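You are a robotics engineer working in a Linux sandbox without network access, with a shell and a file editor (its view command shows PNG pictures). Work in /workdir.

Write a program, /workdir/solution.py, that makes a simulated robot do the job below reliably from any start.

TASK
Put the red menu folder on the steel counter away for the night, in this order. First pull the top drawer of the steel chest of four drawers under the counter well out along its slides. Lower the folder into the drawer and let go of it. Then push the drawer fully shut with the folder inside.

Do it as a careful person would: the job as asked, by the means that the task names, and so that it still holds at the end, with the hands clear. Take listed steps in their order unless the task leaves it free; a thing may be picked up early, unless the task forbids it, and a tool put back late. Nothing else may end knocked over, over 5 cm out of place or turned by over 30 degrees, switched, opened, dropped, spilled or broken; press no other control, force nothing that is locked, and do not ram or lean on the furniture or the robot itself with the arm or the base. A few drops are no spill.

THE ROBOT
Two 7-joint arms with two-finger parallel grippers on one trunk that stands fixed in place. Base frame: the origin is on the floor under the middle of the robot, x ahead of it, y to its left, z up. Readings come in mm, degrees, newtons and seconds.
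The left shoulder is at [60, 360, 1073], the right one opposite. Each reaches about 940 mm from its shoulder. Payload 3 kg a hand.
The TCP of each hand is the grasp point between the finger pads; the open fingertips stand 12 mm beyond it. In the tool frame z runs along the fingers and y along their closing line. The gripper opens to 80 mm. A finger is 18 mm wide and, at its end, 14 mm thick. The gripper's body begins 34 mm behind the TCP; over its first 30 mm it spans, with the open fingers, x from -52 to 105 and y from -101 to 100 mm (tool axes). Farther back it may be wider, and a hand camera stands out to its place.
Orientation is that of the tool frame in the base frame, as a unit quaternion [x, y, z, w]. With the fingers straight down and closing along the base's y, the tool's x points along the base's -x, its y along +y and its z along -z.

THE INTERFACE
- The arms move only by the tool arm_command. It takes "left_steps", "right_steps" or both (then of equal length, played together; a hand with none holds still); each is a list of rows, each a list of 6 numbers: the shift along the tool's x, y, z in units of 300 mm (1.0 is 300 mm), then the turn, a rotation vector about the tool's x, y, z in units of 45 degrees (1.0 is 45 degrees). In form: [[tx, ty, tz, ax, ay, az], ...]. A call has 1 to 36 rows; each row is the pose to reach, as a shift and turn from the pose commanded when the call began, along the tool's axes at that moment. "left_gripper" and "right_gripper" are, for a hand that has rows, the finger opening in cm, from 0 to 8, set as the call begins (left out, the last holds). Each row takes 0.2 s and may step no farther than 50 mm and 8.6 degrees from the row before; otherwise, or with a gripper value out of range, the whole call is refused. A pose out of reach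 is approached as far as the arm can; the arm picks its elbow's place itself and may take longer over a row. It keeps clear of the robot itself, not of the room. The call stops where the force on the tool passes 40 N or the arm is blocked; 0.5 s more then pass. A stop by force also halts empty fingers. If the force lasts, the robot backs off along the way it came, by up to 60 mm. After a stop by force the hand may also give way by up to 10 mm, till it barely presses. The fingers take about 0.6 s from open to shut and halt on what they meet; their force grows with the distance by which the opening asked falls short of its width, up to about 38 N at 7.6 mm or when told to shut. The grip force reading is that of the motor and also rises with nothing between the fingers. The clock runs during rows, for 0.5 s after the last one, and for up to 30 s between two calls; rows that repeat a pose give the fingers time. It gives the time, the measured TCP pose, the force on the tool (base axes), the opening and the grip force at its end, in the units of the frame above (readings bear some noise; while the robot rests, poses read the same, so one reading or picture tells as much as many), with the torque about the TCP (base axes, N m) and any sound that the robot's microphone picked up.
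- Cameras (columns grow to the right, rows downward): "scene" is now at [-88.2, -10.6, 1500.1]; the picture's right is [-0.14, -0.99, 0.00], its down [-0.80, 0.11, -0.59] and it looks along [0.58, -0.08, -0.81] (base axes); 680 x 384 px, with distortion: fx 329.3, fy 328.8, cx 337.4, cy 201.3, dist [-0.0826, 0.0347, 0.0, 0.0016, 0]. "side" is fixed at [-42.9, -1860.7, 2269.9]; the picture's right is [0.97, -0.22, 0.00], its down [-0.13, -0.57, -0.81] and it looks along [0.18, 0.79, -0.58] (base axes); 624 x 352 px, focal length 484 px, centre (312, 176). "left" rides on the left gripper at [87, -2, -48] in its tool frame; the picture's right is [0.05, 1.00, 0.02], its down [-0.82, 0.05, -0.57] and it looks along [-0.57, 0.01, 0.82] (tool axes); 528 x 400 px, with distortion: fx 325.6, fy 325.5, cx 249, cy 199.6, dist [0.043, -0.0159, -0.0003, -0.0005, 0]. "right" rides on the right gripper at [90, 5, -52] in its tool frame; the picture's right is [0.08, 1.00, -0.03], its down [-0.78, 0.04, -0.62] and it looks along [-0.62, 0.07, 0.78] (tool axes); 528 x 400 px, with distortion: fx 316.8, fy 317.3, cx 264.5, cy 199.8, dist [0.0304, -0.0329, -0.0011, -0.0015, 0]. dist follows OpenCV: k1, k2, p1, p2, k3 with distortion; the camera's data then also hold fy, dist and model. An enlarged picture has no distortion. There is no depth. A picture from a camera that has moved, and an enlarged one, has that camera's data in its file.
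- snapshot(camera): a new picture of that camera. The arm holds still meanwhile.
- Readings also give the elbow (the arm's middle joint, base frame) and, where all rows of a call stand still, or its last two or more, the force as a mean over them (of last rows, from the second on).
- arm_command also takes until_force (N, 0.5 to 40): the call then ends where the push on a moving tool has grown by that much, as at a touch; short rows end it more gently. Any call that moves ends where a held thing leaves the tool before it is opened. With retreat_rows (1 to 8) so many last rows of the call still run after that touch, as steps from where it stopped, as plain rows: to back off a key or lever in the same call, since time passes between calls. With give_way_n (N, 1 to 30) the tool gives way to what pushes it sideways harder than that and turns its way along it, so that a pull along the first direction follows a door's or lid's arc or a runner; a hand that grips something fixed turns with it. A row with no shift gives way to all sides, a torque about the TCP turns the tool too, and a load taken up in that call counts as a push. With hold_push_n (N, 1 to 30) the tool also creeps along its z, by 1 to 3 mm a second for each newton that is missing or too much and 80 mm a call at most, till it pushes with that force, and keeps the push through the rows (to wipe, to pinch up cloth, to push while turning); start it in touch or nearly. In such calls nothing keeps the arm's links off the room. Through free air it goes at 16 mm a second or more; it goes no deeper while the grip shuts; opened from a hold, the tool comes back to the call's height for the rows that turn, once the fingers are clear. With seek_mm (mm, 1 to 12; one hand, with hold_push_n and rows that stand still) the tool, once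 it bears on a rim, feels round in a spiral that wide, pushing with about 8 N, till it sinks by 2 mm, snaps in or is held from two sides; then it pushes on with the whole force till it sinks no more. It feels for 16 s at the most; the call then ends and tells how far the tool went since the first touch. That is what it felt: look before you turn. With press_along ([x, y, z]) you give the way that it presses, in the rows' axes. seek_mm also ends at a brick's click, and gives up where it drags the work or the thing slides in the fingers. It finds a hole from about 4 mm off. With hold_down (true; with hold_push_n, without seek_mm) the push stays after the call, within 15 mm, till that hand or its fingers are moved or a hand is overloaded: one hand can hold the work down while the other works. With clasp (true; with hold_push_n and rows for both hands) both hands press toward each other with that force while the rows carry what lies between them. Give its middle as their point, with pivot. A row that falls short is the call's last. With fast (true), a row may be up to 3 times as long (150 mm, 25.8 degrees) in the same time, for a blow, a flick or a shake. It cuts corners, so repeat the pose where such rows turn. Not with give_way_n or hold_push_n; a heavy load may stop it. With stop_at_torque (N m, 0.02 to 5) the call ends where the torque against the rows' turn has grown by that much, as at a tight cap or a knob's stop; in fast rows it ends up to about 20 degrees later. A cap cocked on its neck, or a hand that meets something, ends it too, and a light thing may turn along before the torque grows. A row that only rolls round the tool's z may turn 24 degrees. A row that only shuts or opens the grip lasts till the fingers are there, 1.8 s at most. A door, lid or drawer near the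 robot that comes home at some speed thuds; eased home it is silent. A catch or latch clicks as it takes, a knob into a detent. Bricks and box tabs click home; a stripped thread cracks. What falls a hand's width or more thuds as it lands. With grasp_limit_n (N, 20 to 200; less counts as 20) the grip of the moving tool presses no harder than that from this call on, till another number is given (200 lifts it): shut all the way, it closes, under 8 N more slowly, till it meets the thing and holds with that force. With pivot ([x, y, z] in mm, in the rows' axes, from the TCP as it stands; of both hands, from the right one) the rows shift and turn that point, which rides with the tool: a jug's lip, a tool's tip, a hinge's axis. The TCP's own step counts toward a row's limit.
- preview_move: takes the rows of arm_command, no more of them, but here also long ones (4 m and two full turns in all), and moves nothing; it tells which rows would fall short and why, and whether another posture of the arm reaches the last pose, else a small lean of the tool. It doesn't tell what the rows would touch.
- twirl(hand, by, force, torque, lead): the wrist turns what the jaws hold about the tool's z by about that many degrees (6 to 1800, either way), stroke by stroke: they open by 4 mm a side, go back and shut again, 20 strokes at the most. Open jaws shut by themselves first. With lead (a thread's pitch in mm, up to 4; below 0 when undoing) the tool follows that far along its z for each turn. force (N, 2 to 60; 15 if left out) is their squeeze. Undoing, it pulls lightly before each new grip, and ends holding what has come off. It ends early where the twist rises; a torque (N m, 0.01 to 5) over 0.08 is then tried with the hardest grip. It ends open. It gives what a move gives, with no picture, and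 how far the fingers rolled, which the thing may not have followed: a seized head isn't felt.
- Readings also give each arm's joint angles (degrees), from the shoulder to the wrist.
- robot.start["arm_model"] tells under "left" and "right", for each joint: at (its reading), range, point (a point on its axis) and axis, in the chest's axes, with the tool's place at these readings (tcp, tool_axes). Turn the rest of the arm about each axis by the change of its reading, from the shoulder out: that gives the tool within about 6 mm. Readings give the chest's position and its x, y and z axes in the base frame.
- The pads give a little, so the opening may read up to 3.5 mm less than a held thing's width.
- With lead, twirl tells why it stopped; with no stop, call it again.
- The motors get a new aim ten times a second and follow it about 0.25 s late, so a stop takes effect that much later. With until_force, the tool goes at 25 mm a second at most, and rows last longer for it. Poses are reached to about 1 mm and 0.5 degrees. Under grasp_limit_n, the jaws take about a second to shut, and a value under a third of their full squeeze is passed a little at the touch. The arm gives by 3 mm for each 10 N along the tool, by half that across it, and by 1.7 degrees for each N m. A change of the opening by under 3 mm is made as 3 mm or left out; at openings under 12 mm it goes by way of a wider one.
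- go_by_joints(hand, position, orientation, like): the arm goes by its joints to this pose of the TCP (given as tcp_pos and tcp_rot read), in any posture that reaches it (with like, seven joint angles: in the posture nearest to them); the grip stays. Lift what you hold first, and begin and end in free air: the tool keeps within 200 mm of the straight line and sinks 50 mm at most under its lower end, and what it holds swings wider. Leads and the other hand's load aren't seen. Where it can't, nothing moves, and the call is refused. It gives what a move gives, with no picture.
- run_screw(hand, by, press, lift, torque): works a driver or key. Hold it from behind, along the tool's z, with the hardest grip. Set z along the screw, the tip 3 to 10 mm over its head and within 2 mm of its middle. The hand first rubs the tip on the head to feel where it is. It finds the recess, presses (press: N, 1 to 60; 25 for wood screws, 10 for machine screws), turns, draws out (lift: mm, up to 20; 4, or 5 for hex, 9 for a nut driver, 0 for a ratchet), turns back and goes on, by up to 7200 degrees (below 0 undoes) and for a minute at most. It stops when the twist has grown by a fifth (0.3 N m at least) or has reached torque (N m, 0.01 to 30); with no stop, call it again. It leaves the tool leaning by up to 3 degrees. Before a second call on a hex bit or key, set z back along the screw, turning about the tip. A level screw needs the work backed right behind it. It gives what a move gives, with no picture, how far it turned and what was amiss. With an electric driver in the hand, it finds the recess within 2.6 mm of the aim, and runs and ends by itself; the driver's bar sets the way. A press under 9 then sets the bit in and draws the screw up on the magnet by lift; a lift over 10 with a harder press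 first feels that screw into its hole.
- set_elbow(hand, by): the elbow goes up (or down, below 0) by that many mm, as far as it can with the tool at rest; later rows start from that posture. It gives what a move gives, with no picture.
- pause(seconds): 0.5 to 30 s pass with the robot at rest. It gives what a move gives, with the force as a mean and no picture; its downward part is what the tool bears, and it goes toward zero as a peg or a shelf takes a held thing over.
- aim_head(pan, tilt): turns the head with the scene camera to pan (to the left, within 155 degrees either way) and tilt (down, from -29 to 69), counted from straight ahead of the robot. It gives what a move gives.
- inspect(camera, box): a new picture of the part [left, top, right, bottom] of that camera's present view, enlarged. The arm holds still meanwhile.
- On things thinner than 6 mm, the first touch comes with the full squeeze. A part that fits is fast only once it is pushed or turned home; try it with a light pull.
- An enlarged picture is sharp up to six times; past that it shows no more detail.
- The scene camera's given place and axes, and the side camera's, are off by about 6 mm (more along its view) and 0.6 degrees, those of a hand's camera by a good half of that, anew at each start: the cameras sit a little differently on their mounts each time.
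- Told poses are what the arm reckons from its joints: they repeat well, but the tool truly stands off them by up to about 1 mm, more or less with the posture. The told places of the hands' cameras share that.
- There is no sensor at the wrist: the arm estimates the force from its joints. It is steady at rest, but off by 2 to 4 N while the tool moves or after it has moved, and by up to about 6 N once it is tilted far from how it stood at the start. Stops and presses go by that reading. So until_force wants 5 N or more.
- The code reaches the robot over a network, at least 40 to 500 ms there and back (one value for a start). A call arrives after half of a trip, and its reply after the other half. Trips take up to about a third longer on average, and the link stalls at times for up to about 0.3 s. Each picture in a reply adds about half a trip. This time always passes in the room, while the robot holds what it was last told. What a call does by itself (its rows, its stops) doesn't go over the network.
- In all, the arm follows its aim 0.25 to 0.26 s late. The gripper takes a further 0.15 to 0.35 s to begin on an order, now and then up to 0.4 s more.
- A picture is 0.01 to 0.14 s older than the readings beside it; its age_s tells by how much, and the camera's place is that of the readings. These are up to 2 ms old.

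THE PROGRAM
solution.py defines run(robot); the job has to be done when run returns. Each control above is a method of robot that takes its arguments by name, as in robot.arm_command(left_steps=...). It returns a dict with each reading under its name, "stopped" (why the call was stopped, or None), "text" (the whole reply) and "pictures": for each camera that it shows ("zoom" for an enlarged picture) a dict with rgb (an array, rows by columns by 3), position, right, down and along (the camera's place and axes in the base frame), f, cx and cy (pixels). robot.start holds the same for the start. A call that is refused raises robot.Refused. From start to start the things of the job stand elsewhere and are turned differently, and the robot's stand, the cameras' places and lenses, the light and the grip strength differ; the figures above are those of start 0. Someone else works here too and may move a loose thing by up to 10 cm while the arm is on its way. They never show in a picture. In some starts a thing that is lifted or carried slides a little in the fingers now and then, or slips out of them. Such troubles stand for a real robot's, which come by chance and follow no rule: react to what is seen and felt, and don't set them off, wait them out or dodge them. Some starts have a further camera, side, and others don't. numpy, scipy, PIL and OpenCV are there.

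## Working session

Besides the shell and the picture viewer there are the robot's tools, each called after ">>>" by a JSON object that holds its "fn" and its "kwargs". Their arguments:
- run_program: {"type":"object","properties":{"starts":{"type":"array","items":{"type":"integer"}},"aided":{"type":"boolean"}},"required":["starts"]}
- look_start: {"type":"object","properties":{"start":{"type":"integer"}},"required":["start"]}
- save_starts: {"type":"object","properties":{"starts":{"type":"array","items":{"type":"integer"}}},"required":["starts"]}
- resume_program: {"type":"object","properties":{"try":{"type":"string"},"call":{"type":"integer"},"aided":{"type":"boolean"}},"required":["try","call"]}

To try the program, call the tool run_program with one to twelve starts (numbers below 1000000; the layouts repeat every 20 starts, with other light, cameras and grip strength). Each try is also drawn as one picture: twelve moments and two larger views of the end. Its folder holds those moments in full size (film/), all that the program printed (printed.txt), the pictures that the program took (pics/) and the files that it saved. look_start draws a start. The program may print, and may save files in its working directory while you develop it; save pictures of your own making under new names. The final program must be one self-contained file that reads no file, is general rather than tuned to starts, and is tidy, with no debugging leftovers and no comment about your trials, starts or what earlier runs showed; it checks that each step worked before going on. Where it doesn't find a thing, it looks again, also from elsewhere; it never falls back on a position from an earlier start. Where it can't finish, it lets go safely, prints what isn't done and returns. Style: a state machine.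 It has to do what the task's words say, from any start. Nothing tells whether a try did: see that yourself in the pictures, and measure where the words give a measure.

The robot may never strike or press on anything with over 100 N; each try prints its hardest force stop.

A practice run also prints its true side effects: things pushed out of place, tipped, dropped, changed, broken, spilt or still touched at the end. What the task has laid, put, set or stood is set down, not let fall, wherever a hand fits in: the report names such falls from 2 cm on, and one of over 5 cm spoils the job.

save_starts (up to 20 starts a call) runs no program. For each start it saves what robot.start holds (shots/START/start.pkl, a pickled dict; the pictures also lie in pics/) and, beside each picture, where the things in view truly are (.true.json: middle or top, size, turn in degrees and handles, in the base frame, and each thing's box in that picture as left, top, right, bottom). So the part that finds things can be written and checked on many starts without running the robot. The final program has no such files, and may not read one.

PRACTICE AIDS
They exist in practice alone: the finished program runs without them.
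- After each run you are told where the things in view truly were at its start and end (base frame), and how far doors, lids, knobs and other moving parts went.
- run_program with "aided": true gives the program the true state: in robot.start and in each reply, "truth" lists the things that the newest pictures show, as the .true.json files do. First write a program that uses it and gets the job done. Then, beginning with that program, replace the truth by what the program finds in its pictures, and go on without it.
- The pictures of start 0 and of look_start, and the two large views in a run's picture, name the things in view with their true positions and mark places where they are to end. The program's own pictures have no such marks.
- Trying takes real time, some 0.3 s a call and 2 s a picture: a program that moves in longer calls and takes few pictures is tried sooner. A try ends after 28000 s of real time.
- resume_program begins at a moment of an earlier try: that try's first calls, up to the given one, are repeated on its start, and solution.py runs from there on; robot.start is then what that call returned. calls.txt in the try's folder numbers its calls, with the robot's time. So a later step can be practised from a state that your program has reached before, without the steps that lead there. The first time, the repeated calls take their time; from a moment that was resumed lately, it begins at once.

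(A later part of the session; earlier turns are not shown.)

View /workdir/pics/m0.png

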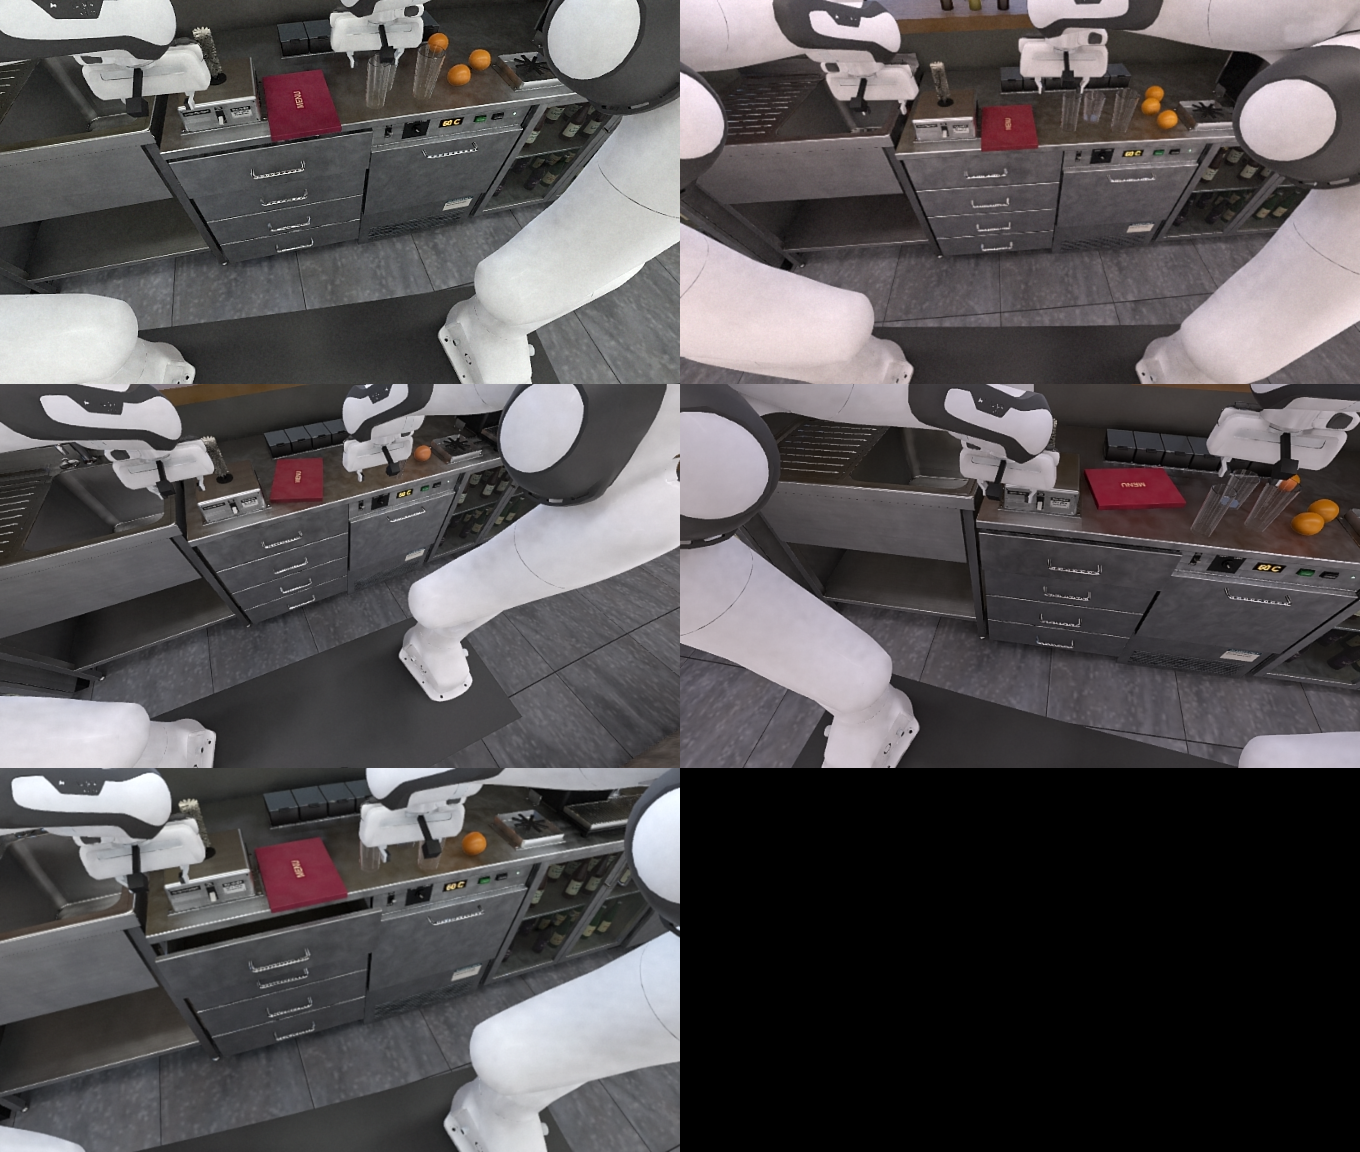

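View /workdir/pics/m1.png

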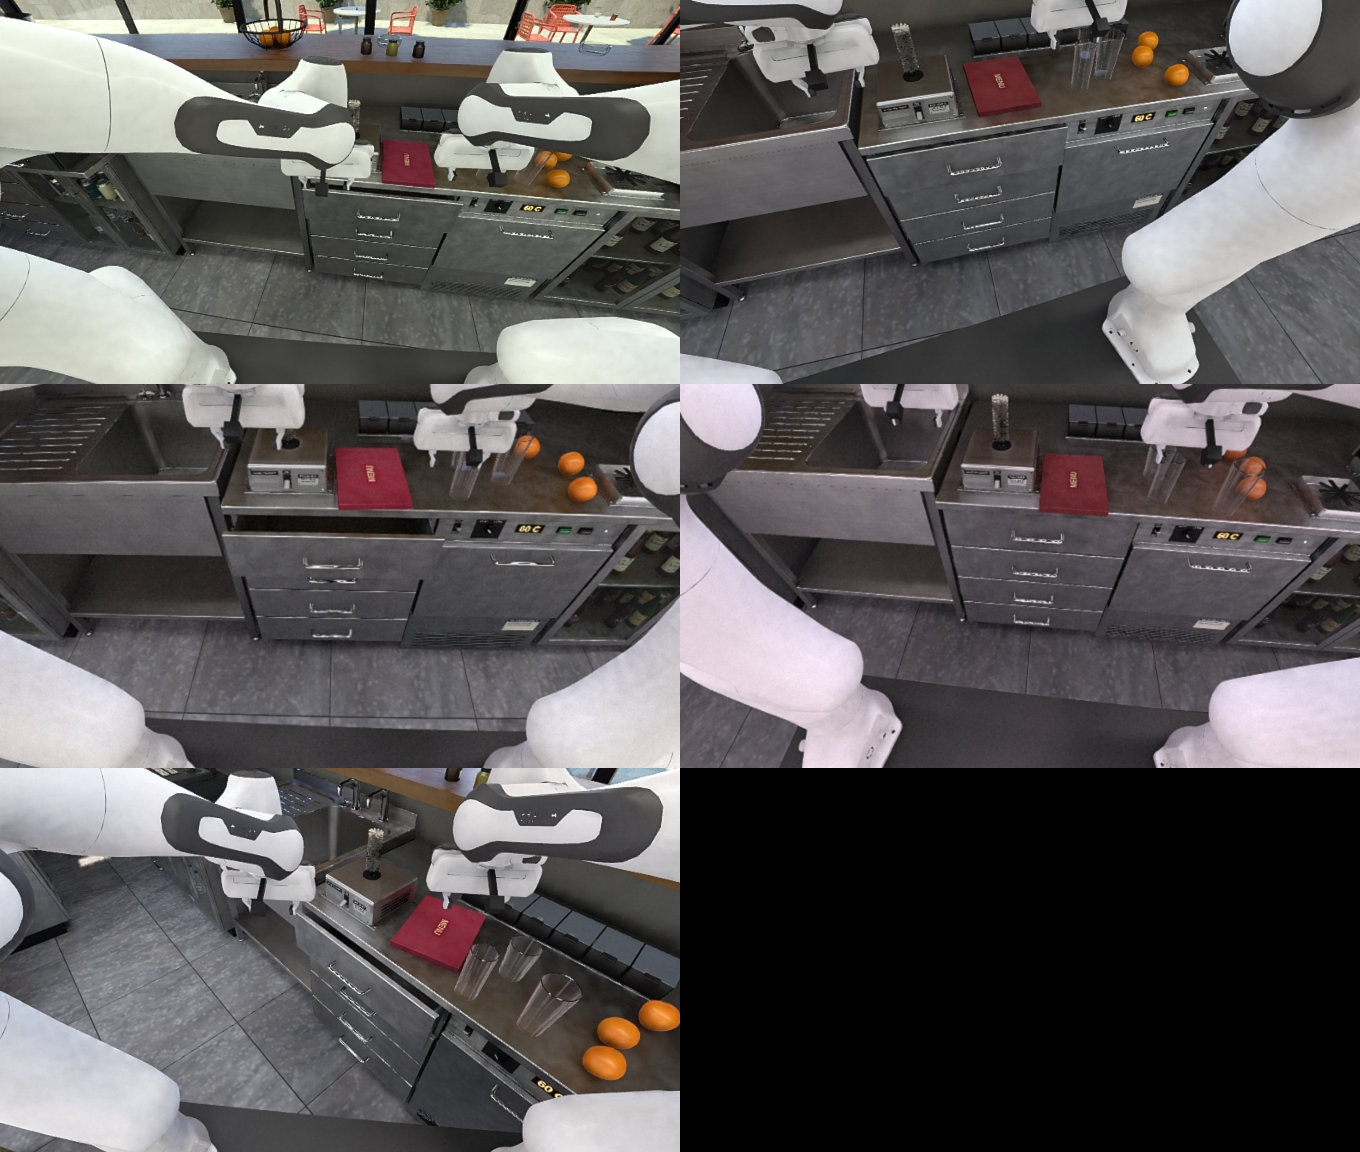

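View /workdir/pics/m2.png

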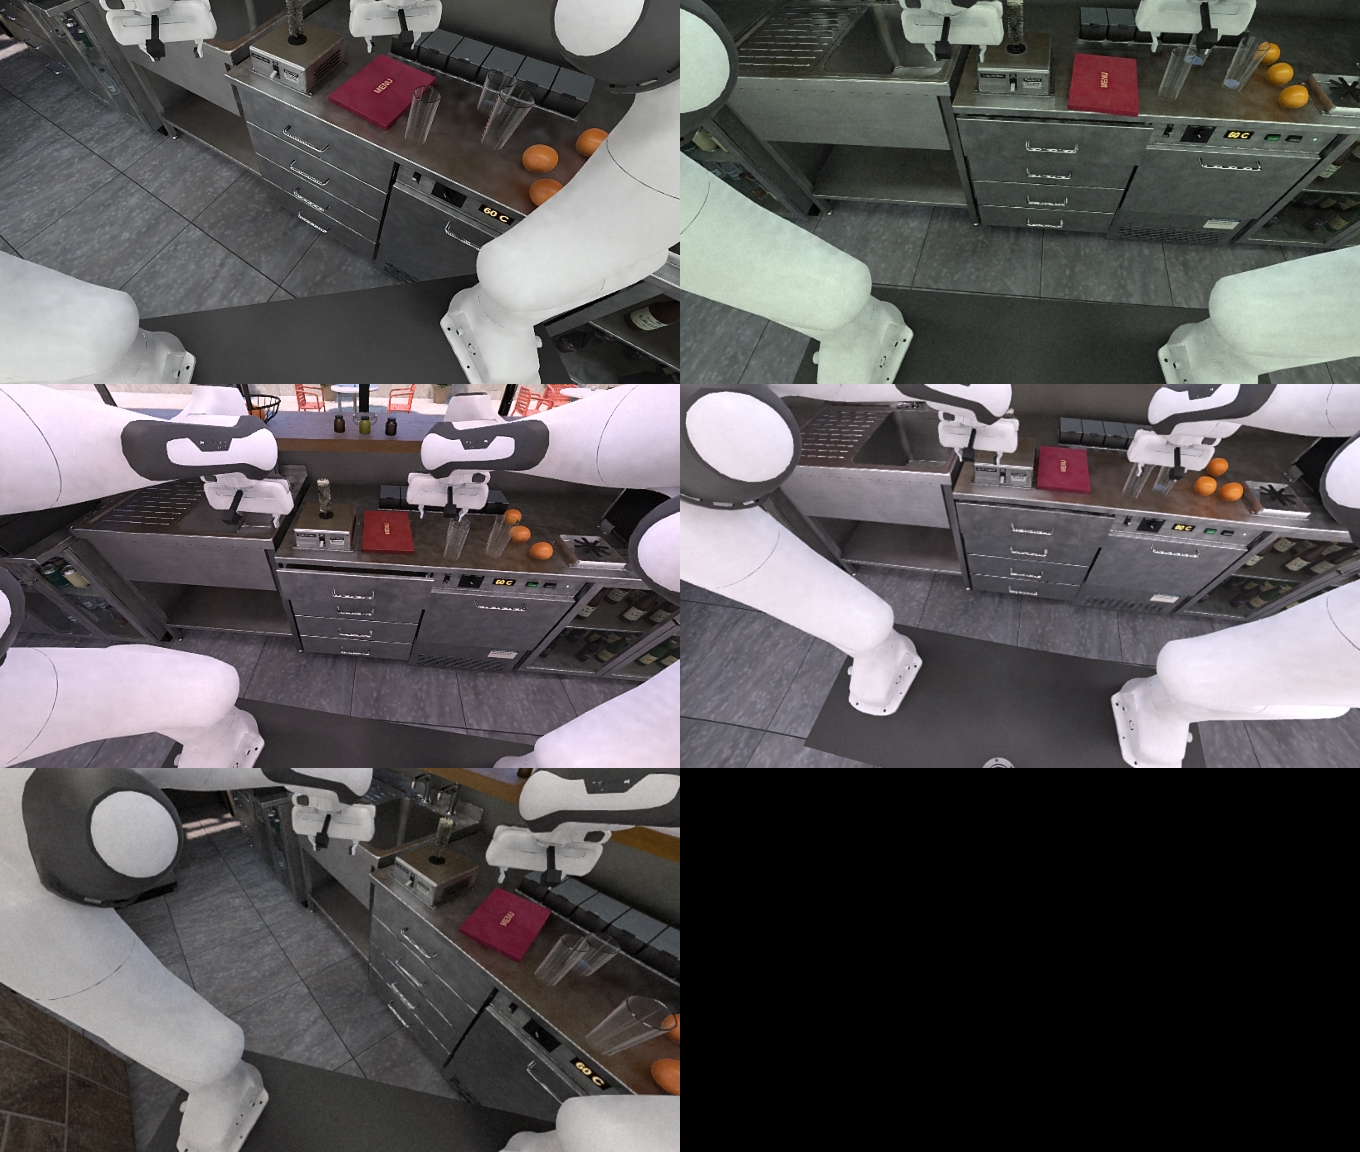

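View /workdir/pics/m3.png

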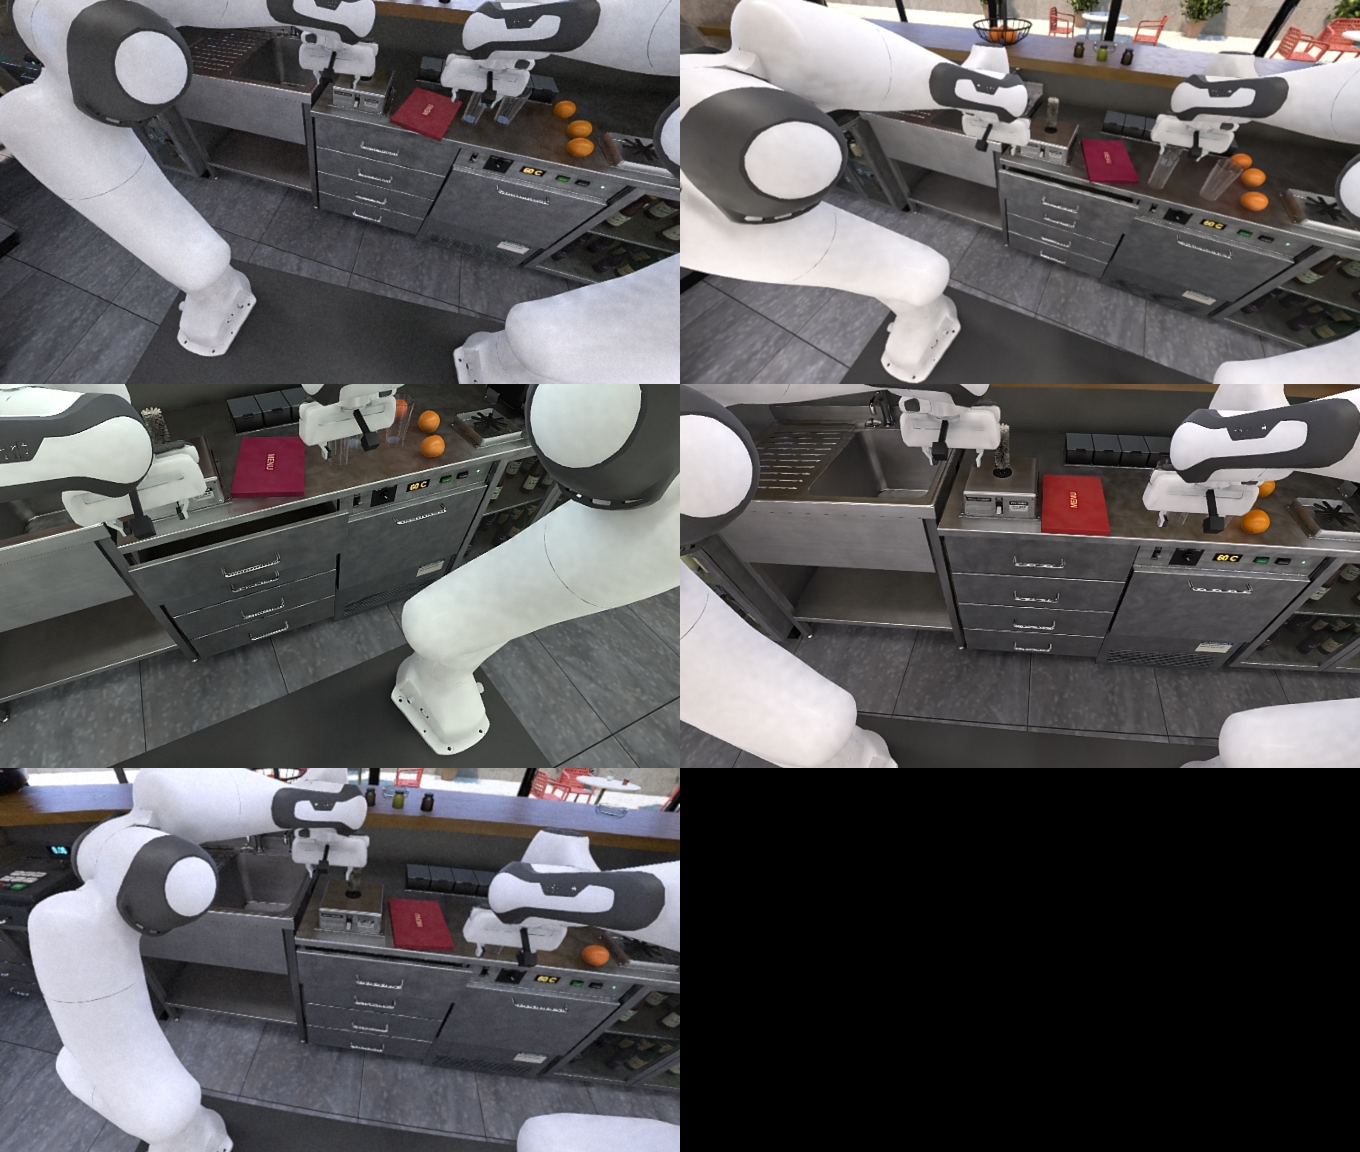

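```bash
mkdir -p /workdir/dev; cd /workdir; cat > dev/common.py <<'E'
import pickle,json,glob,numpy as np,cv2
from PIL import Image
def load(s):
    d=pickle.load(open(f'/workdir/shots/{s}/start.pkl','rb'))
    th={}
    for f in glob.glob(f'/workdir/shots/{s}/pics/*.true.json'):
        for t in json.load(open(f))['things']: th[t['name']]=t
    return d,th
def frame(th):
    dr=th['bar tool drawer']; h=np.array(dr['handles'][0]); c=np.array(dr['centre'])
    n=c-h; n[2]=0; n/=np.linalg.norm(n)
    if 'glasswasher power switch' in th and "polisher's switch" in th:
        pass
    u=np.array([-n[1],n[0],0]); o=h+n*dr['now']; o[2]=th['menu folder']['foot_top_z'][0]
    return o,np.array([n,u,[0,0,1]]).T
def K(p): return np.array([[p['f'],0,p['cx']],[0,p.get('fy',p['f']),p['cy']],[0,0,1.]])
def Rc(p): return np.array([p['right'],p['down'],p['along']],float)
def proj(p,X):
    X=np.atleast_2d(np.array(X,float)); c=(X-np.array(p['position']))@Rc(p).T
    return cv2.projectPoints(c,np.zeros(3),np.zeros(3),K(p),np.array(p.get('dist',[0]*5),float))[0][:,0]
def ray(p,uv):
    uv=np.atleast_2d(np.array(uv,float))
    q=cv2.undistortPoints(uv[:,None],K(p),np.array(p.get('dist',[0]*5),float))[:,0]
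    return np.c_[q,np.ones(len(q))]@Rc(p)
def onz(p,uv,z):
    r=ray(p,uv); o=np.array(p['position']); return o+r*((z-o[2])/r[:,2:3])
def loadpic(path):
    p=json.load(open(path.replace('.png','.json'))); p['rgb']=np.array(Image.open(path).convert('RGB')); return p
E
cat > dev/a1.py <<'E'
from common import *
np.set_printoptions(precision=0,suppress=True)
for s in range(20):
    d,th=load(s); o,R=frame(th); yaw=np.degrees(np.arctan2(R[1,0],R[0,0]))
    L=lambda p:(np.array(p)-o)@R
    f=th['menu folder']
    print(s,'o',o,'yaw%.1f'%yaw,'hz',th['bar tool drawer']['handles'][0][2]-o[2],'folder',L(f['centre'])[:2],'fy %.0f'%((f['yaw']-yaw+90)%180-90),'sw',L(th["polisher's switch"]['centre']),[ (k[:4],L(th[k]['centre'])[:2]) for k in ('highball glass','tumbler','beer glass') if k in th])
d,th=load(0); p=d['pictures']['scene']
print(onz(p,[(140,330),(300,309),(460,283)],740))
d,th=load(2); p=d['pictures']['scene']
print(onz(p,[(160,706-384),(400,640-384),(520,715-384)],740))
E
cd dev; python3 a1.py
```

```text
0 o [629.  69. 860.] yaw4.6 hz -133.0 folder [125. -98.] fy 0 sw [ 49. 130.  43.] [('high', array([  81., -330.])), ('tumb', array([ 161., -379.])), ('beer', array([  94., -491.]))]
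1 o [736. 151. 869.] yaw4.3 hz -133.0 folder [ 127. -101.] fy -0 sw [ 49. 130.  42.] [('high', array([ 102., -334.]))]
2 o [661. -51. 863.] yaw1.3 hz -132.0 folder [ 195. -145.] fy -19 sw [ 49. 130.  43.] [('high', array([ 172., -404.])), ('beer', array([  73., -550.]))]
3 o [662.   6. 860.] yaw6.6 hz -133.0 folder [ 242. -165.] fy -78 sw [ 49. 130.  43.] [('high', array([  66., -354.])), ('beer', array([ 121., -528.]))]
4 o [655.  -7. 850.] yaw3.3 hz -132.0 folder [ 130. -110.] fy -0 sw [ 49. 130.  43.] [('high', array([ 104., -321.])), ('tumb', array([ 185., -471.])), ('beer', array([  60., -491.]))]
5 o [ 686. -117.  856.] yaw-4.3 hz -133.0 folder [142. -95.] fy 0 sw [ 49. 130.  43.] [('high', array([  96., -393.]))]
6 o [ 661. -115.  870.] yaw-4.6 hz -133.0 folder [ 198. -131.] fy 2 sw [ 49. 131.  43.] [('high', array([ 139., -386.])), ('beer', array([ 176., -484.]))]
7 o [710.  21. 867.] yaw1.3 hz -133.0 folder [ 144. -107.] fy 3 sw [ 49. 130.  43.] [('high', array([  79., -363.])), ('tumb', array([ 226., -400.])), ('beer', array([ 157., -509.]))]
8 o [665.  18. 854.] yaw1.0 hz -132.0 folder [126. -97.] fy -0 sw [ 48. 130.  43.] [('high', array([  82., -352.])), ('tumb', array([ 206., -360.])), ('beer', array([  54., -543.]))]
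9 o [638. -11. 858.] yaw-43.0 hz -133.0 folder [ 212. -135.] fy 15 sw [ 49. 131.  43.] [('high', array([  69., -321.])), ('tumb', array([ 220., -368.])), ('beer', array([  91., -484.]))]
10 o [671.  -7. 865.] yaw-41.9 hz -133.0 folder [ 214. -163.] fy -5 sw [ 49. 130.  43.] [('high', array([  89., -333.])), ('tumb', array([ 319., -457.])), ('beer', array([ 191., -512.]))]
11 o [690. -28. 857.] yaw-0.5 hz -133.0 folder [ 139. -153.] fy -5 sw [ 49. 130.  43.] [('high', array([ 105., -351.]))]
12 o [664. 130. 855.] yaw3.5 hz -133.0 folder [ 213. -122.] fy 2 sw [ 49. 130.  43.] [('high', array([  74., -373.])), ('tumb', array([ 169., -400.])), ('beer', array([ 110., -543.]))]
13 o [665.  19. 863.] yaw2.8 hz -133.0 folder [205. -99.] fy 0 sw [ 48. 129.  43.] [('high', array([  91., -354.])), ('beer', array([ 136., -482.]))]
14 o [682. -43. 858.] yaw-44.1 hz -133.0 folder [ 218. -175.] fy 15 sw [ 49. 131.  43.] [('high', array([ 126., -382.])), ('tumb', array([ 242., -415.])), ('beer', array([  55., -567.]))]
15 o [767.   9. 857.] yaw-5.1 hz -133.0 folder [ 142. -153.] fy -14 sw [ 49. 130.  43.] [('high', array([ 152., -324.])), ('beer', array([ 196., -451.]))]
16 o [701. 105. 851.] yaw-2.3 hz -133.0 folder [ 165. -143.] fy 19 sw [ 48. 130.  43.] [('high', array([  88., -351.])), ('tumb', array([ 256., -392.])), ('beer', array([  98., -545.]))]
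17 o [623. -99. 856.] yaw-2.8 hz -132.0 folder [ 183. -142.] fy -19 sw [ 49. 130.  43.] [('high', array([ 134., -343.])), ('tumb', array([ 203., -430.])), ('beer', array([ 168., -561.]))]
18 o [688.   0. 858.] yaw1.0 hz -133.0 folder [152. -99.] fy -0 sw [ 48. 130.  43.] [('high', array([ 101., -412.])), ('beer', array([  82., -529.]))]
19 o [677. -54. 867.] yaw-0.5 hz -133.0 folder [ 162. -119.] fy 6 sw [ 48. 130.  43.] [('high', array([  58., -365.])), ('beer', array([ 128., -493.]))]
[[ 160.  411.  740.]
 [ 164.   42.  740.]
 [ 172. -350.  740.]]
[[ 182.  412.  740.]
 [ 109. -289.  740.]
 [-191. -488.  740.]]
```

```bash
cd /workdir; cat > dev/kin.py <<'E'
import numpy as np
from scipy.spatial.transform import Rotation as Rot
def rodr(a,t):
    x,y,z=a; c,s=np.cos(t),np.sin(t); C=1-c
    return np.array([[c+x*x*C,x*y*C-z*s,x*z*C+y*s],[y*x*C+z*s,c+y*y*C,y*z*C-x*s],[z*x*C-y*s,z*y*C+x*s,c+z*z*C]])
class Kin:
    def __init__(s,start,hand):
        m=start['arm_model'][hand]; c=np.array(start['chest position'])
        s.q0=np.array(m['at']); s.lim=np.array(m['range']); s.pt=np.array(m['point'])+c
        s.ax=np.array(m['axis']); s.ax/=np.linalg.norm(s.ax,axis=1)[:,None]
        s.tcp=np.array(m['tcp'])+c; s.R0=Rot.from_quat(start[hand+'_tcp_rot']).as_matrix()
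    def fk(s,q):
        R=np.eye(3); t=np.zeros(3); P=[];A=[]
        for i in range(7):
            P.append(R@s.pt[i]+t); A.append(R@s.ax[i])
            r=rodr(s.ax[i],np.radians(q[i]-s.q0[i])); t=t+R@(s.pt[i]-r@s.pt[i]); R=R@r
        return R@s.tcp+t,R@s.R0,np.array(P),np.array(A)
    def ik(s,p,R,q,it=80,margin=3):
        q=np.array(q,float)
        for _ in range(it):
            x,Rr,P,A=s.fk(q)
            e=np.r_[(p-x)/300,Rot.from_matrix(R@Rr.T).as_rotvec()]
            if np.abs(e).max()<1e-3: return q
            J=np.r_[np.cross(A,x-P).T/300,A.T]
            d=J.T@np.linalg.solve(J@J.T+2e-3*np.eye(6),e); d*=min(1,0.4/np.abs(d).max())
            q=np.clip(q+np.degrees(d),s.lim[:,0]+margin,s.lim[:,1]-margin)
        return None
    def margin(s,q): return min((q-s.lim[:,0]).min(),(s.lim[:,1]-q).min())
def tool(z,x):
    z=np.array(z,float); z/=np.linalg.norm(z); x=np.array(x,float); x=x-z*(x@z); x/=np.linalg.norm(x)
    return np.array([x,np.cross(z,x),z]).T
E
cat > dev/a2.py <<'E'
from common import *; from kin import *
np.set_printoptions(precision=0,suppress=True,linewidth=200)
d,th=load(0); o,F=frame(th); n,u,z=F.T
rng=np.random.default_rng(0)
for hand in ('left','right'):
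  k=Kin(d,hand)
  for th_,pull in ((15,0),(45,380)):
    for side in (1,-1):
        t=np.radians(th_); R=tool(n*np.cos(t)-z*np.sin(t),u*side); p=o-133*z-n*pull
        S=[]
        for i in range(60):
            q=k.ik(p,R,rng.uniform(k.lim[:,0],k.lim[:,1])*0.7+0.3*k.q0)
            if q is not None:
                _,_,P,_=k.fk(q)
                if P[3][2]>1000: S.append((k.margin(q),q,P[3],P[4]))
        S.sort(key=lambda a:-a[0]); print(hand,th_,pull,'cam side',side,len(S))
        for a in S[:4]: print('    ',round(a[0]),a[1],'elbow',a[2],'wrist',a[3])
E
cd dev; time python3 a2.py
```

```text
left 15 0 cam side 1 17
     34 [  49.   52.  -12.  112. -130.   57.   83.] elbow [ 270.  147. 1204.] wrist [451.  65. 865.]
     30 [  60.   55.  -24.  111. -126.   50.   89.] elbow [ 239.  114. 1191.] wrist [452.  57. 866.]
     30 [  39.   51.   -3.  113. -134.   62.   79.] elbow [ 292.  175. 1208.] wrist [450.  71. 864.]
     30 [  61.   55.  -24.  111. -126.   50.   89.] elbow [ 238.  113. 1190.] wrist [452.  57. 865.]
left 15 0 cam side -1 13
     39 [  70.   60.  -34.  109. -122.   43.  -86.] elbow [ 208.   85. 1170.] wrist [453.  49. 866.]
     38 [  71.   61.  -35.  109. -121.   42.  -86.] elbow [ 206.   84. 1169.] wrist [453.  49. 865.]
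     37 [  72.   62.  -36.  109. -121.   41.  -85.] elbow [ 200.   80. 1165.] wrist [453.  48. 865.]
     36 [  54.   53.  -17.  111. -128.   54.  -94.] elbow [ 257.  132. 1199.] wrist [451.  62. 866.]
left 45 380 cam side 1 41
     27 [ 91.  30. -17. 147. -96.  36.  85.] elbow [  82.  134. 1308.] wrist [165.  40. 935.]
     27 [ 77.  29.  -4. 147. -98.  42.  84.] elbow [ 118.  144. 1311.] wrist [165.  41. 935.]
     27 [-49. -48. 127. 147. -80.   8.  84.] elbow [ -66.  113. 1245.] wrist [165.  42. 935.]
     27 [  65.   29.    6.  147. -100.   47.   83.] elbow [ 145.  154. 1311.] wrist [165.  42. 935.]
left 45 380 cam side -1 35
     27 [105.  33. -31. 147. -93.  28. -94.] elbow [  41.  124. 1298.] wrist [166.  39. 936.]
     27 [ 76.  29.  -4. 147. -99.  42. -96.] elbow [ 119.  145. 1311.] wrist [165.  41. 935.]
     27 [ 73.  28.  -1. 147. -99.  44. -96.] elbow [ 127.  147. 1312.] wrist [165.  42. 935.]
     27 [  69.   28.    2.  147. -100.   45.  -96.] elbow [ 135.  150. 1312.] wrist [165.  42. 935.]
right 15 0 cam side 1 17
     37 [  66.   62.  -24.   94. -121.   43. -100.] elbow [ 221.  -87. 1154.] wrist [453.  40. 864.]
     30 [  78.   69.  -39.   93. -113.   33.  -94.] elbow [ 179.  -60. 1125.] wrist [453.  49. 865.]
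     30 [  40.   58.    5.   97. -134.   59. -111.] elbow [ 294. -154. 1172.] wrist [453.  23. 860.]
     28 [  37.   58.    8.   98. -136.   61. -113.] elbow [ 302. -163. 1171.] wrist [453.  21. 859.]
right 15 0 cam side -1 19
     38 [  56.   59.  -13.   96. -126.   50.   76.] elbow [ 251. -112. 1167.] wrist [453.  33. 863.]
     36 [  67.   63.  -26.   94. -120.   42.   81.] elbow [ 214.  -83. 1151.] wrist [453.  42. 865.]
     29 [  39.   58.    6.   97. -135.   59.   68.] elbow [ 297. -158. 1172.] wrist [453.  22. 860.]
     18 [  20.   62.   27.   99. -146.   69.   58.] elbow [ 343. -219. 1154.] wrist [452.   8. 853.]
right 45 380 cam side 1 39
     37 [ 120.   44.  -44.  137.  -87.   16. -102.] elbow [ -22. -104. 1258.] wrist [166.  14. 934.]
     37 [  98.   35.  -23.  137.  -95.   30. -102.] elbow [  57. -115. 1289.] wrist [166.  14. 934.]
     36 [  97.   34.  -22.  138.  -95.   31. -102.] elbow [  62. -116. 1290.] wrist [166.  14. 934.]
     36 [  76.   32.   -2.  138. -100.   42. -104.] elbow [ 121. -131. 1297.] wrist [166.  11. 934.]
right 45 380 cam side -1 42
     37 [105.  37. -30. 137. -93.  26.  78.] elbow [  36. -111. 1283.] wrist [166.  14. 934.]
     36 [  74.   32.    0.  138. -100.   42.   76.] elbow [ 126. -132. 1298.] wrist [166.  10. 934.]
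     36 [-50. -52. 127. 138. -78.   6.  75.] elbow [ -71. -103. 1227.] wrist [166.   9. 934.]
     35 [  57.   33.   17.  139. -104.   50.   74.] elbow [ 172. -147. 1294.] wrist [166.   8. 933.]
real	0m5.752s
user	0m5.740s
sys	0m0.065s
```

```bash
cd /workdir; cat > dev/base.py <<'E'
import numpy as np, cv2
from scipy.spatial.transform import Rotation as Rot
np.set_printoptions(precision=1,suppress=True,linewidth=200)
Z=np.array([0,0,1.])
class Arm:
    def __init__(s,robot,hand):
        s.r=robot; s.h=hand; s.kin=Kin(robot.start,hand) if 'arm_model' in robot.start else None; s.read(robot.start); s.p,s.R=s.mp.copy(),s.mR.copy()
    def read(s,r):
        h=s.h; s.last=r; s.mp=np.array(r[h+'_tcp_pos']); s.mR=Rot.from_quat(r[h+'_tcp_rot']).as_matrix()
        s.F=np.array(r[h+'_wrist_force']); s.T=np.array(r[h+'_ft_torque']); s.w=r[h+'_gripper_width']; s.q=np.array(r[h+'_joint angles'])
    def show(s,tag):
        r=s.last
        print(tag,s.h,'t',r['time'],'p',s.mp,'err',s.mp-s.p,'%.1f'%np.degrees(Rot.from_matrix(s.mR@s.R.T).magnitude()),'F',s.F,'T',np.round(s.T*100),'w',s.w,'gf',r[s.h+'_finger_force'],'q',s.q.round(),'stop',r['stopped'],[ (k,r[k]) for k in r if 'sound' in k], list(r.get('pictures',{})))
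    def path(s,way,step=30,turn=6,hold=0,grip=None,tag='',**kw):
        poses=[]; p0,R0=s.p,s.R
        for p,R in way:
            rv=Rot.from_matrix(R@R0.T).as_rotvec()
            n=max(1,int(np.ceil(max(np.linalg.norm(p-p0)/step,np.degrees(np.linalg.norm(rv))/turn))))
            poses+=[(p0+(p-p0)*i/n,Rot.from_rotvec(rv*i/n).as_matrix()@R0) for i in range(1,n+1)]
            p0,R0=p,R
        poses+=[poses[-1]]*hold
        while poses:
            part,poses=poses[:36],poses[36:]
            rows=[np.r_[s.R.T@(p-s.p)/300,Rot.from_matrix(s.R.T@R).as_rotvec()/(np.pi/4)].tolist() for p,R in part]
            a={s.h+'_steps':rows}; a.update(kw)
            if grip is not None: a[s.h+'_gripper']=grip/10
            r=s.r.arm_command(**a); s.read(r); s.p,s.R=part[-1]
            s.show(tag)
            if r['stopped'] or 'hold_push_n' in kw or 'give_way_n' in kw:
                s.p,s.R=s.mp.copy(),s.mR.copy()
                if r['stopped']: break
        return r
    def to(s,p,R=None,**kw): return s.path([(np.array(p,float),s.R if R is None else R)],**kw)
    def joints(s,p,R,like,tag=''):
        r=s.r.go_by_joints(hand=s.h,position=list(map(float,p)),orientation=Rot.from_matrix(R).as_quat().tolist(),like=list(map(float,like)))
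        s.read(r); s.p,s.R=np.array(p,float),R; s.show(tag); return r
def truth(r):
    return {t['name']:t for t in r['truth']}
def frame(th):
    dr=th['bar tool drawer']; h=np.array(dr['handles'][0]); c=np.array(dr['centre'])
    n=c-h; n[2]=0; n/=np.linalg.norm(n)
    u=np.array([-n[1],n[0],0]); o=h+n*dr['now']; o[2]=h[2]+132.6
    return o,np.array([n,u,[0,0,1]]).T
E
cat > dev/e1.py <<'E'
def run(robot):
    import os; print(os.getcwd(), os.listdir('.'))
    th=truth(robot.start); o,F=frame(th); n,u,z=F.T
    h=np.array(th['bar tool drawer']['handles'][0])
    robot.inspect(camera='scene',box=[150,40,400,270])
    L=Arm(robot,'left'); Rr=Arm(robot,'right')
    def ori(t,side=-1):
        t=np.radians(t); return tool(n*np.cos(t)-z*np.sin(t),u*side)
    r=L.joints(h-n*150+z*100,ori(25),[60,55,-20,115,-125,50,-90],'pre'); print(r['text'])
    robot.snapshot(camera='left')
    r=L.to(h-n*70,ori(15),grip=40,tag='near'); print(r['text'], r.keys())
    robot.snapshot(camera='left')
    L.to(h+n*2,step=15,tag='at')
    L.to(L.p,grip=0,hold=3,tag='grip')
    robot.snapshot(camera='left')
    L.to(L.p-n*100,step=15,tag='pull')
    L.to(L.p-n*100,ori(40),step=15,turn=3,tag='pull')
    L.to(L.p-n*100,step=15,tag='pull')
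    L.to(L.p-n*50,step=15,tag='pull')
    robot.snapshot(camera='scene')
    robot.snapshot(camera='side')
    L.to(L.p,grip=40,hold=3,tag='open')
    L.to(L.p-L.R[:,2]*30,tag='back')
    L.to(L.p+z*200+n*50,tag='up')
    Rr.to(o-n*250-u*50+z*250,tag='look')
    robot.snapshot(camera='right')
    robot.snapshot(camera='scene')
E
cat dev/kin.py dev/base.py dev/e1.py > solution.py
```

```text
(no output)
```

>>> {"fn": "run_program", "kwargs": {"starts": [0], "aided": true}}

```text
start 0: the program ran to its end; ended at 26 s after 20 calls; force stops 0; side effects: none; picture: runs/002_start0/film.png
truly, at the start (base frame, mm): bar tool drawer middle [827.0, 85.0, 704.0], slid to 26.9 (shut 0.0, open 484.0); menu folder middle [761.0, -19.0, 871.0], turned 5.0 degrees; highball glass middle [736.0, -253.0, 933.0], turned -79.0 degrees; polisher's switch middle [667.0, 203.0, 903.0], turned to -0.0 degrees (shut 0.0, open 50.0); tumbler middle [820.0, -296.0, 913.0], turned 130.0 degrees; beer glass middle [762.0, -413.0, 935.0], turned 77.0 degrees; polishing brush middle [792.0, 213.0, 1034.0], turned to 0.0 degrees (shut 0.0, open 360.0); glasswasher power switch middle [698.0, -304.0, 767.0], turned to 50.0 degrees (shut 0.0, open 50.0); glasswasher programme dial middle [711.0, -404.0, 760.0], turned to -0.0 degrees (shut 0.0, open 90.0); orange middle [805.0, -548.0, 895.0], turned 104.0 degrees
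truly, at the end (base frame, mm): bar tool drawer middle [558.0, 63.0, 704.0], slid to 296.8 (shut 0.0, open 484.0); menu folder middle [761.0, -19.0, 871.0], turned 5.0 degrees; bar tool drawer top [671.0, 73.0, 658.0], turned -85.0 degrees; polisher's switch middle [667.0, 203.0, 903.0], turned to -0.0 degrees (shut 0.0, open 50.0); bottle opener middle [560.0, 277.0, 659.0], turned -85.0 degrees
truly, parts that move: bar tool drawer slides from 0 (shut) to 484 (open) mm: 26.9 at the start, 26.9 to 314.5 on the way, 296.8 at the end; polisher's switch turns from 0 (shut) to 50 (open) degrees: -0 at the start, -0 to -0 on the way, -0 at the end; polishing brush turns from 0 (shut) to 360 (open) degrees: 0 at the start, 0 to 0 on the way, 0 at the end; glasswasher power switch turns from 0 (shut) to 50 (open) degrees: 50 at the start, 50 to 50 on the way, 50 at the end; glasswasher programme dial turns from 0 (shut) to 90 (open) degrees: -0 at the start, -0 to -0 on the way, -0 at the end; coaster drawer slides from 0 (shut) to 484 (open) mm: 0 at the start, 0 to 0 on the way, 0 at the end
2.6, -0.2, 64.4, 16.4]
right_elbow: [155.2, -333.9, 1384.1]
left joints allow a turn about the tool's z of: [140.0, -220.0]
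chest position: [-0.3, 0.1, 1073.0]
chest axes: [[1.0, 0.0, 0.0002], [0.0, 1.0, 0.0], [-0.0002, 0.0, 1.0]]
head pan, tilt: [-7.9, 54.0] dict_keys(['stopped', 'text', 'time', 'left_tcp_pos', 'left_tcp_rot', 'left_wrist_force', 'left_ft_torque', 'left_gripper_width', 'left_finger_force', 'left_joint angles', 'left_elbow', 'right_tcp_pos', 'right_tcp_rot', 'right_wrist_force', 'right_ft_torque', 'right_gripper_width', 'right_finger_force', 'right_joint angles', 'right_elbow', "left joints allow a turn about the tool's z of", 'chest position', 'chest axes', 'head pan, tilt', 'truth', 'pictures'])
at left t 7.7 p [604.   67.  726.8] err [ 0.  -0.2 -0.2] 0.1 F [ 0.2  3.2 -1.1] T [-37.   4. -80.] w 39.9 gf 0.1 q [  62.   54.  -23.  114. -125.   52.  -91.] stop None [] []
grip left t 9.6 p [604.   67.1 726.9] err [ 0.  -0.1 -0.1] 0.2 F [ 0.2  3.5 -0.8] T [-50.   2. -96.] w 11.6 gf 38.1 q [  62.   54.  -23.  114. -125.   52.  -91.] stop None [] []
pull left t 11.8 p [504.  59. 727.] err [-0.3 -0.2  0. ] 0.0 F [ 0.3  1.  -1.4] T [-16. -16. -67.] w 11.6 gf 37.8 q [  70.   48.  -19.  127. -118.   60.  -89.] stop None [] []
pull left t 14.3 p [404.4  51.1 726.9] err [-0.2 -0.1 -0.1] 0.4 F [-0.9  0.4 -0.6] T [-35.  -6. -41.] w 11.9 gf 37.7 q [  68.   35.  -16.  137. -115.   38.  -96.] stop None [] []
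pull left t 16.3 p [316.4  43.8 726.9] err [11.5  0.6 -0.1] 0.4 F [-0.2  2.1 -1.1] T [-41.  -5. -41.] w 11.9 gf 38.3 q [  74.   32.  -10.  144. -105.   44.  -95.] stop None [] []
pull left t 17.2 p [316.4  43.8 726.9] err [61.3  4.6 -0.1] 0.4 F [-0.3  2.7 -1.1] T [-73.   1. -48.] w 11.9 gf 38.0 q [  74.   32.  -10.  144. -105.   44.  -95.] stop None [] []
open left t 19.6 p [316.4  43.9 726.9] err [61.3  4.7 -0.1] 0.3 F [-0.6  2.4 -1. ] T [-42.   5. -48.] w 39.9 gf 0.1 q [  74.   31.  -10.  144. -106.   44.  -95.] stop None [] []
back left t 20.5 p [316.4  43.9 726.9] err [ 84.2   6.5 -19.4] 0.3 F [-0.6  2.5 -0.9] T [-43.   5. -48.] w 39.9 gf 0.0 q [  74.   31.  -10.  144. -106.   44.  -95.] stop None [] []
up left t 22.5 p [366.3  48.7 926.3] err [ 84.3   7.3 -20. ] 0.2 F [-0.6  2.1 -1.1] T [-34.   3. -50.] w 39.9 gf 0.1 q [  69.   -6.  -14.  154.  -91.   42. -133.] stop None [] []
look right t 25.2 p [ 383.7   -0.9 1109.6] err [ 0.1 -0.3  0. ] 0.2 F [0.4 0.3 0.3] T [-20.  -6. -27.] w 79.9 gf 0.1 q [ 25. -14.  21. 127.   5.  66.  44.] stop None [] []
```

```bash
cd /workdir; ls runs/002_start0 runs/002_start0/pics; head -c 2500 runs/002_start0/printed.txt; cat runs/002_start0/calls.txt | cut -c1-220
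```

```text
runs/002_start0:
calls.txt
film
film.png
pics
printed.txt
solution.py

runs/002_start0/pics:
000_left.json
000_left.png
000_right.json
000_right.png
000_scene.json
000_scene.png
000_side.json
000_side.png
001_zoom.json
001_zoom.png
003_left.json
003_left.png
006_left.json
006_left.png
009_left.json
009_left.png
016_scene.json
016_scene.png
017_side.json
017_side.png
023_right.json
023_right.png
024_scene.json
024_scene.png
/workdir/runs/002_start0 ['.link', 'solution.py', 'printed.txt', 'pics']
pre left t 3.8 p [452.   55.  826.7] err [-0.5 -0.  -0.3] 0.2 F [ 1.2  2.3 -1. ] T [-28.  13. -59.] w 79.9 gf 0.0 q [  74.   23.  -22.  142. -114.   49. -103.] stop None [] []
time: 3.8
left_tcp_pos: [452.0, 55.0, 826.7]
left_tcp_rot: [0.62, -0.573, 0.363, -0.394]
left_wrist_force: [1.2, 2.3, -1.0]
left_ft_torque: [-0.28, 0.13, -0.59]
left_gripper_width: 79.9
left_finger_force: 0.0
left_joint angles: [73.7, 23.4, -22.4, 141.6, -114.4, 49.3, -102.6]
left_elbow: [145.0, 181.1, 1333.0]
right_tcp_pos: [605.7, -200.7, 1086.3]
right_tcp_rot: [0.0, 1.0, 0.0, 0.0]
right_wrist_force: [-0.6, 0.2, 0.1]
right_ft_torque: [-0.16, -0.02, -0.16]
right_gripper_width: 79.9
right_finger_force: 0.1
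right_joint angles: [11.6, 2.9, 4.7, 112.6, -0.2, 64.5, 16.4]
right_elbow: [155.2, -333.9, 1384.1]
chest position: [-0.1, 0.1, 1073.0]
chest axes: [[1.0, 0.0, 0.0], [0.0, 1.0, 0.0], [0.0, 0.0, 1.0]]
head pan, tilt: [-7.9, 54.0]
near left t 5.7 p [531.7  61.7 726.9] err [-0.5  0.3 -0.1] 0.2 F [-0.7  2.5 -1.2] T [-29.  11. -63.] w 39.9 gf 0.1 q [  68.   49.  -21.  124. -120.   57.  -89.] stop None [] []
time: 5.7
left_tcp_pos: [531.7, 61.7, 726.9]
left_tcp_rot: [0.583, -0.539, 0.412, -0.446]
left_wrist_force: [-0.7, 2.5, -1.2]
left_ft_torque: [-0.29, 0.11, -0.63]
left_gripper_width: 39.9
left_finger_force: 0.1
left_joint angles: [68.2, 49.4, -20.8, 124.0, -120.3, 57.1, -89.2]
left_elbow: [194.9, 100.9, 1220.0]
right_tcp_pos: [605.6, -200.6, 1086.5]
right_tcp_rot: [0.0, 1.0, 0.0, 0.0]
right_wrist_force: [0.2, 0.9, 0.3]
right_ft_torque: [-0.24, -0.09, -0.2]
right_gripper_width: 79.9
right_finger_force: 0.1
right_joint angles: [11.6, 2.9, 4.7, 112.6, -0.2, 64.4, 16.4]
right_elbow: [155.2, -333.9, 1384.1]
left joints allow a turn about the tool's z of: [140.0, -220.0]
chest position: [-0.3, 0.1, 1073.0]
chest axes: [[1.0, 0.0, 0.0002], [0.0, 1.0, 0.0], [-0.0002, 0.0, 1.0]]
head pan, tilt: [-7.9, 54.0] dict_keys(['stopped', 'text', 'time', 'left_tcp_pos', 'left_tcp_rot', 'left_wrist_force', 'left_ft_torque', 'left_gripper_width', 'left_finger_force', 'left_joint angles', 'left_elbow', 'right_tcp_pos', 'right_tcp_rot', 'right_wrist_force', 'right_ft_torque', 'right_gripper_width', 'right_finger_force', 'right_joint angles', 'right_elbow', "left joints allow a turn about the tool's z of", 'chest position', 'chest axes', 'head pan, tilt', 'truth', 'pictures'])
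at left t 7.7 p [604.   67.  726.8] err [ 0.  -0.2 -0.2] 0.11 0.1 s inspect
2 3.8 s go_by_joints
3 4.0 s snapshot
4 5.7 s arm_command
5 5.8 s snapshot
6 7.7 s arm_command
7 9.6 s arm_command
8 9.7 s snapshot
9 11.8 s arm_command
10 14.3 s arm_command
11 16.3 s arm_command
12 17.2 s arm_command
13 17.3 s snapshot
14 17.5 s snapshot
15 19.6 s arm_command
16 20.5 s arm_command
17 22.5 s arm_command
18 25.2 s arm_command
19 25.3 s snapshot
20 25.5 s snapshot
```

View /workdir/runs/002_start0/film.png

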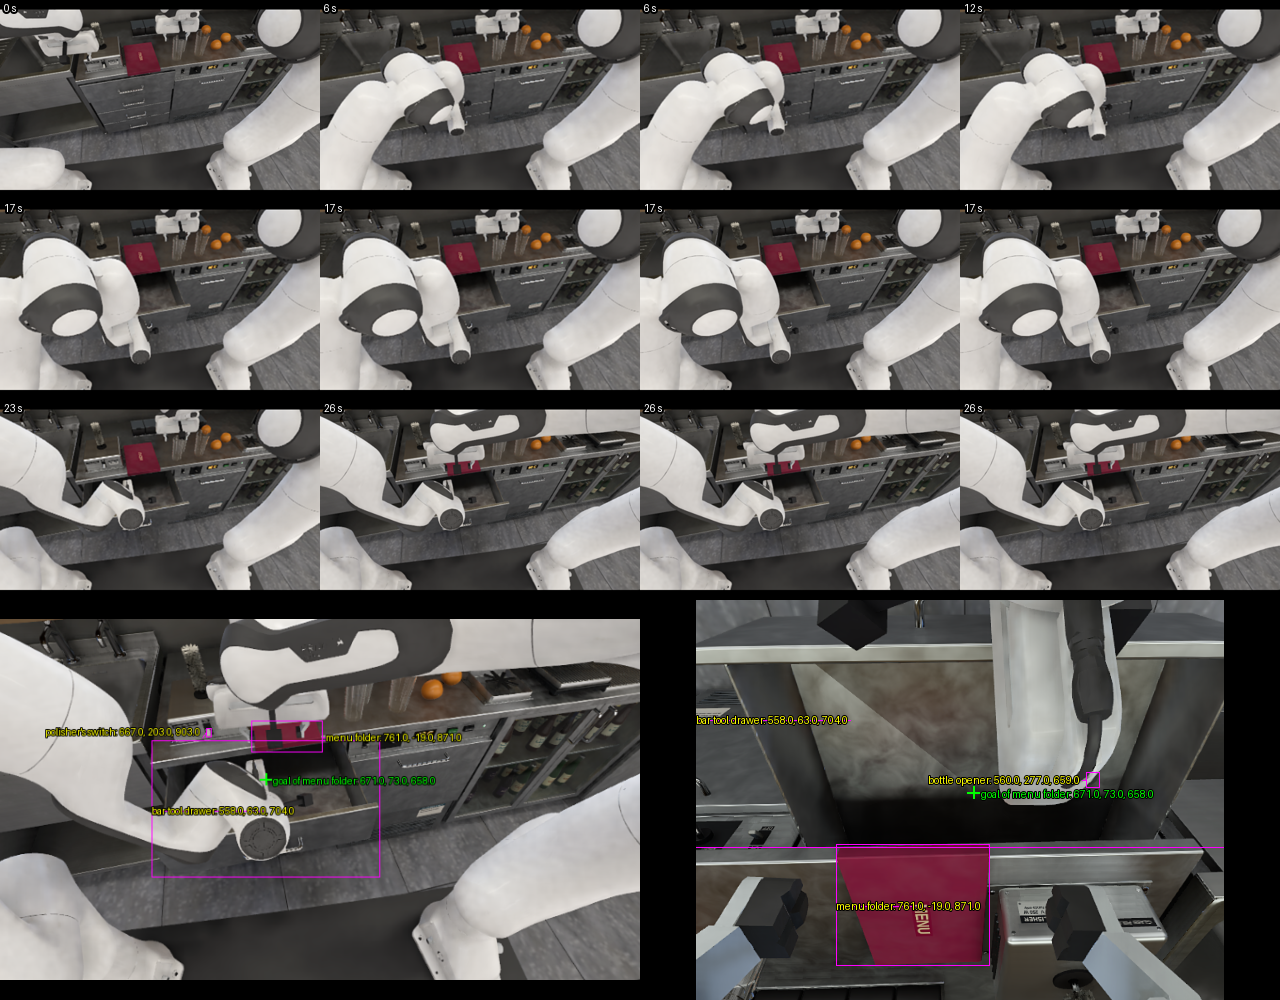

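```bash
cd /workdir; cat > dev/mont.py <<'E'
import sys
from PIL import Image
out,cols=sys.argv[1],int(sys.argv[2]); ims=[Image.open(f).convert('RGB') for f in sys.argv[3:]]
w=max(i.width for i in ims); h=max(i.height for i in ims); rows=(len(ims)+cols-1)//cols
W=Image.new('RGB',(w*cols,h*rows))
for k,i in enumerate(ims): W.paste(i,((k%cols)*w,(k//cols)*h))
if W.width>1600: W=W.resize((1600,W.height*1600//W.width),Image.LANCZOS)
W.save(out)
E
P=runs/002_start0/pics; python3 dev/mont.py pics/a.png 2 $P/003_left.png $P/006_left.png $P/009_left.png $P/017_side.png; cat $P/001_zoom.json; ls runs/002_start0/film
```

```text
{"position": [-88.2, -10.6, 1500.1], "right": [-0.1382, -0.9904, 0.0], "down": [-0.8014, 0.1118, -0.5875], "along": [0.5819, -0.0812, -0.8092], "f": 530.2, "cx": 445.9, "cy": 270.7, "age_s": 0.05}00_0s.png
01_6s.png
02_6s.png
03_12s.png
04_17s.png
05_17s.png
06_17s.png
07_17s.png
08_23s.png
09_26s.png
10_26s.png
11_26s.png
```

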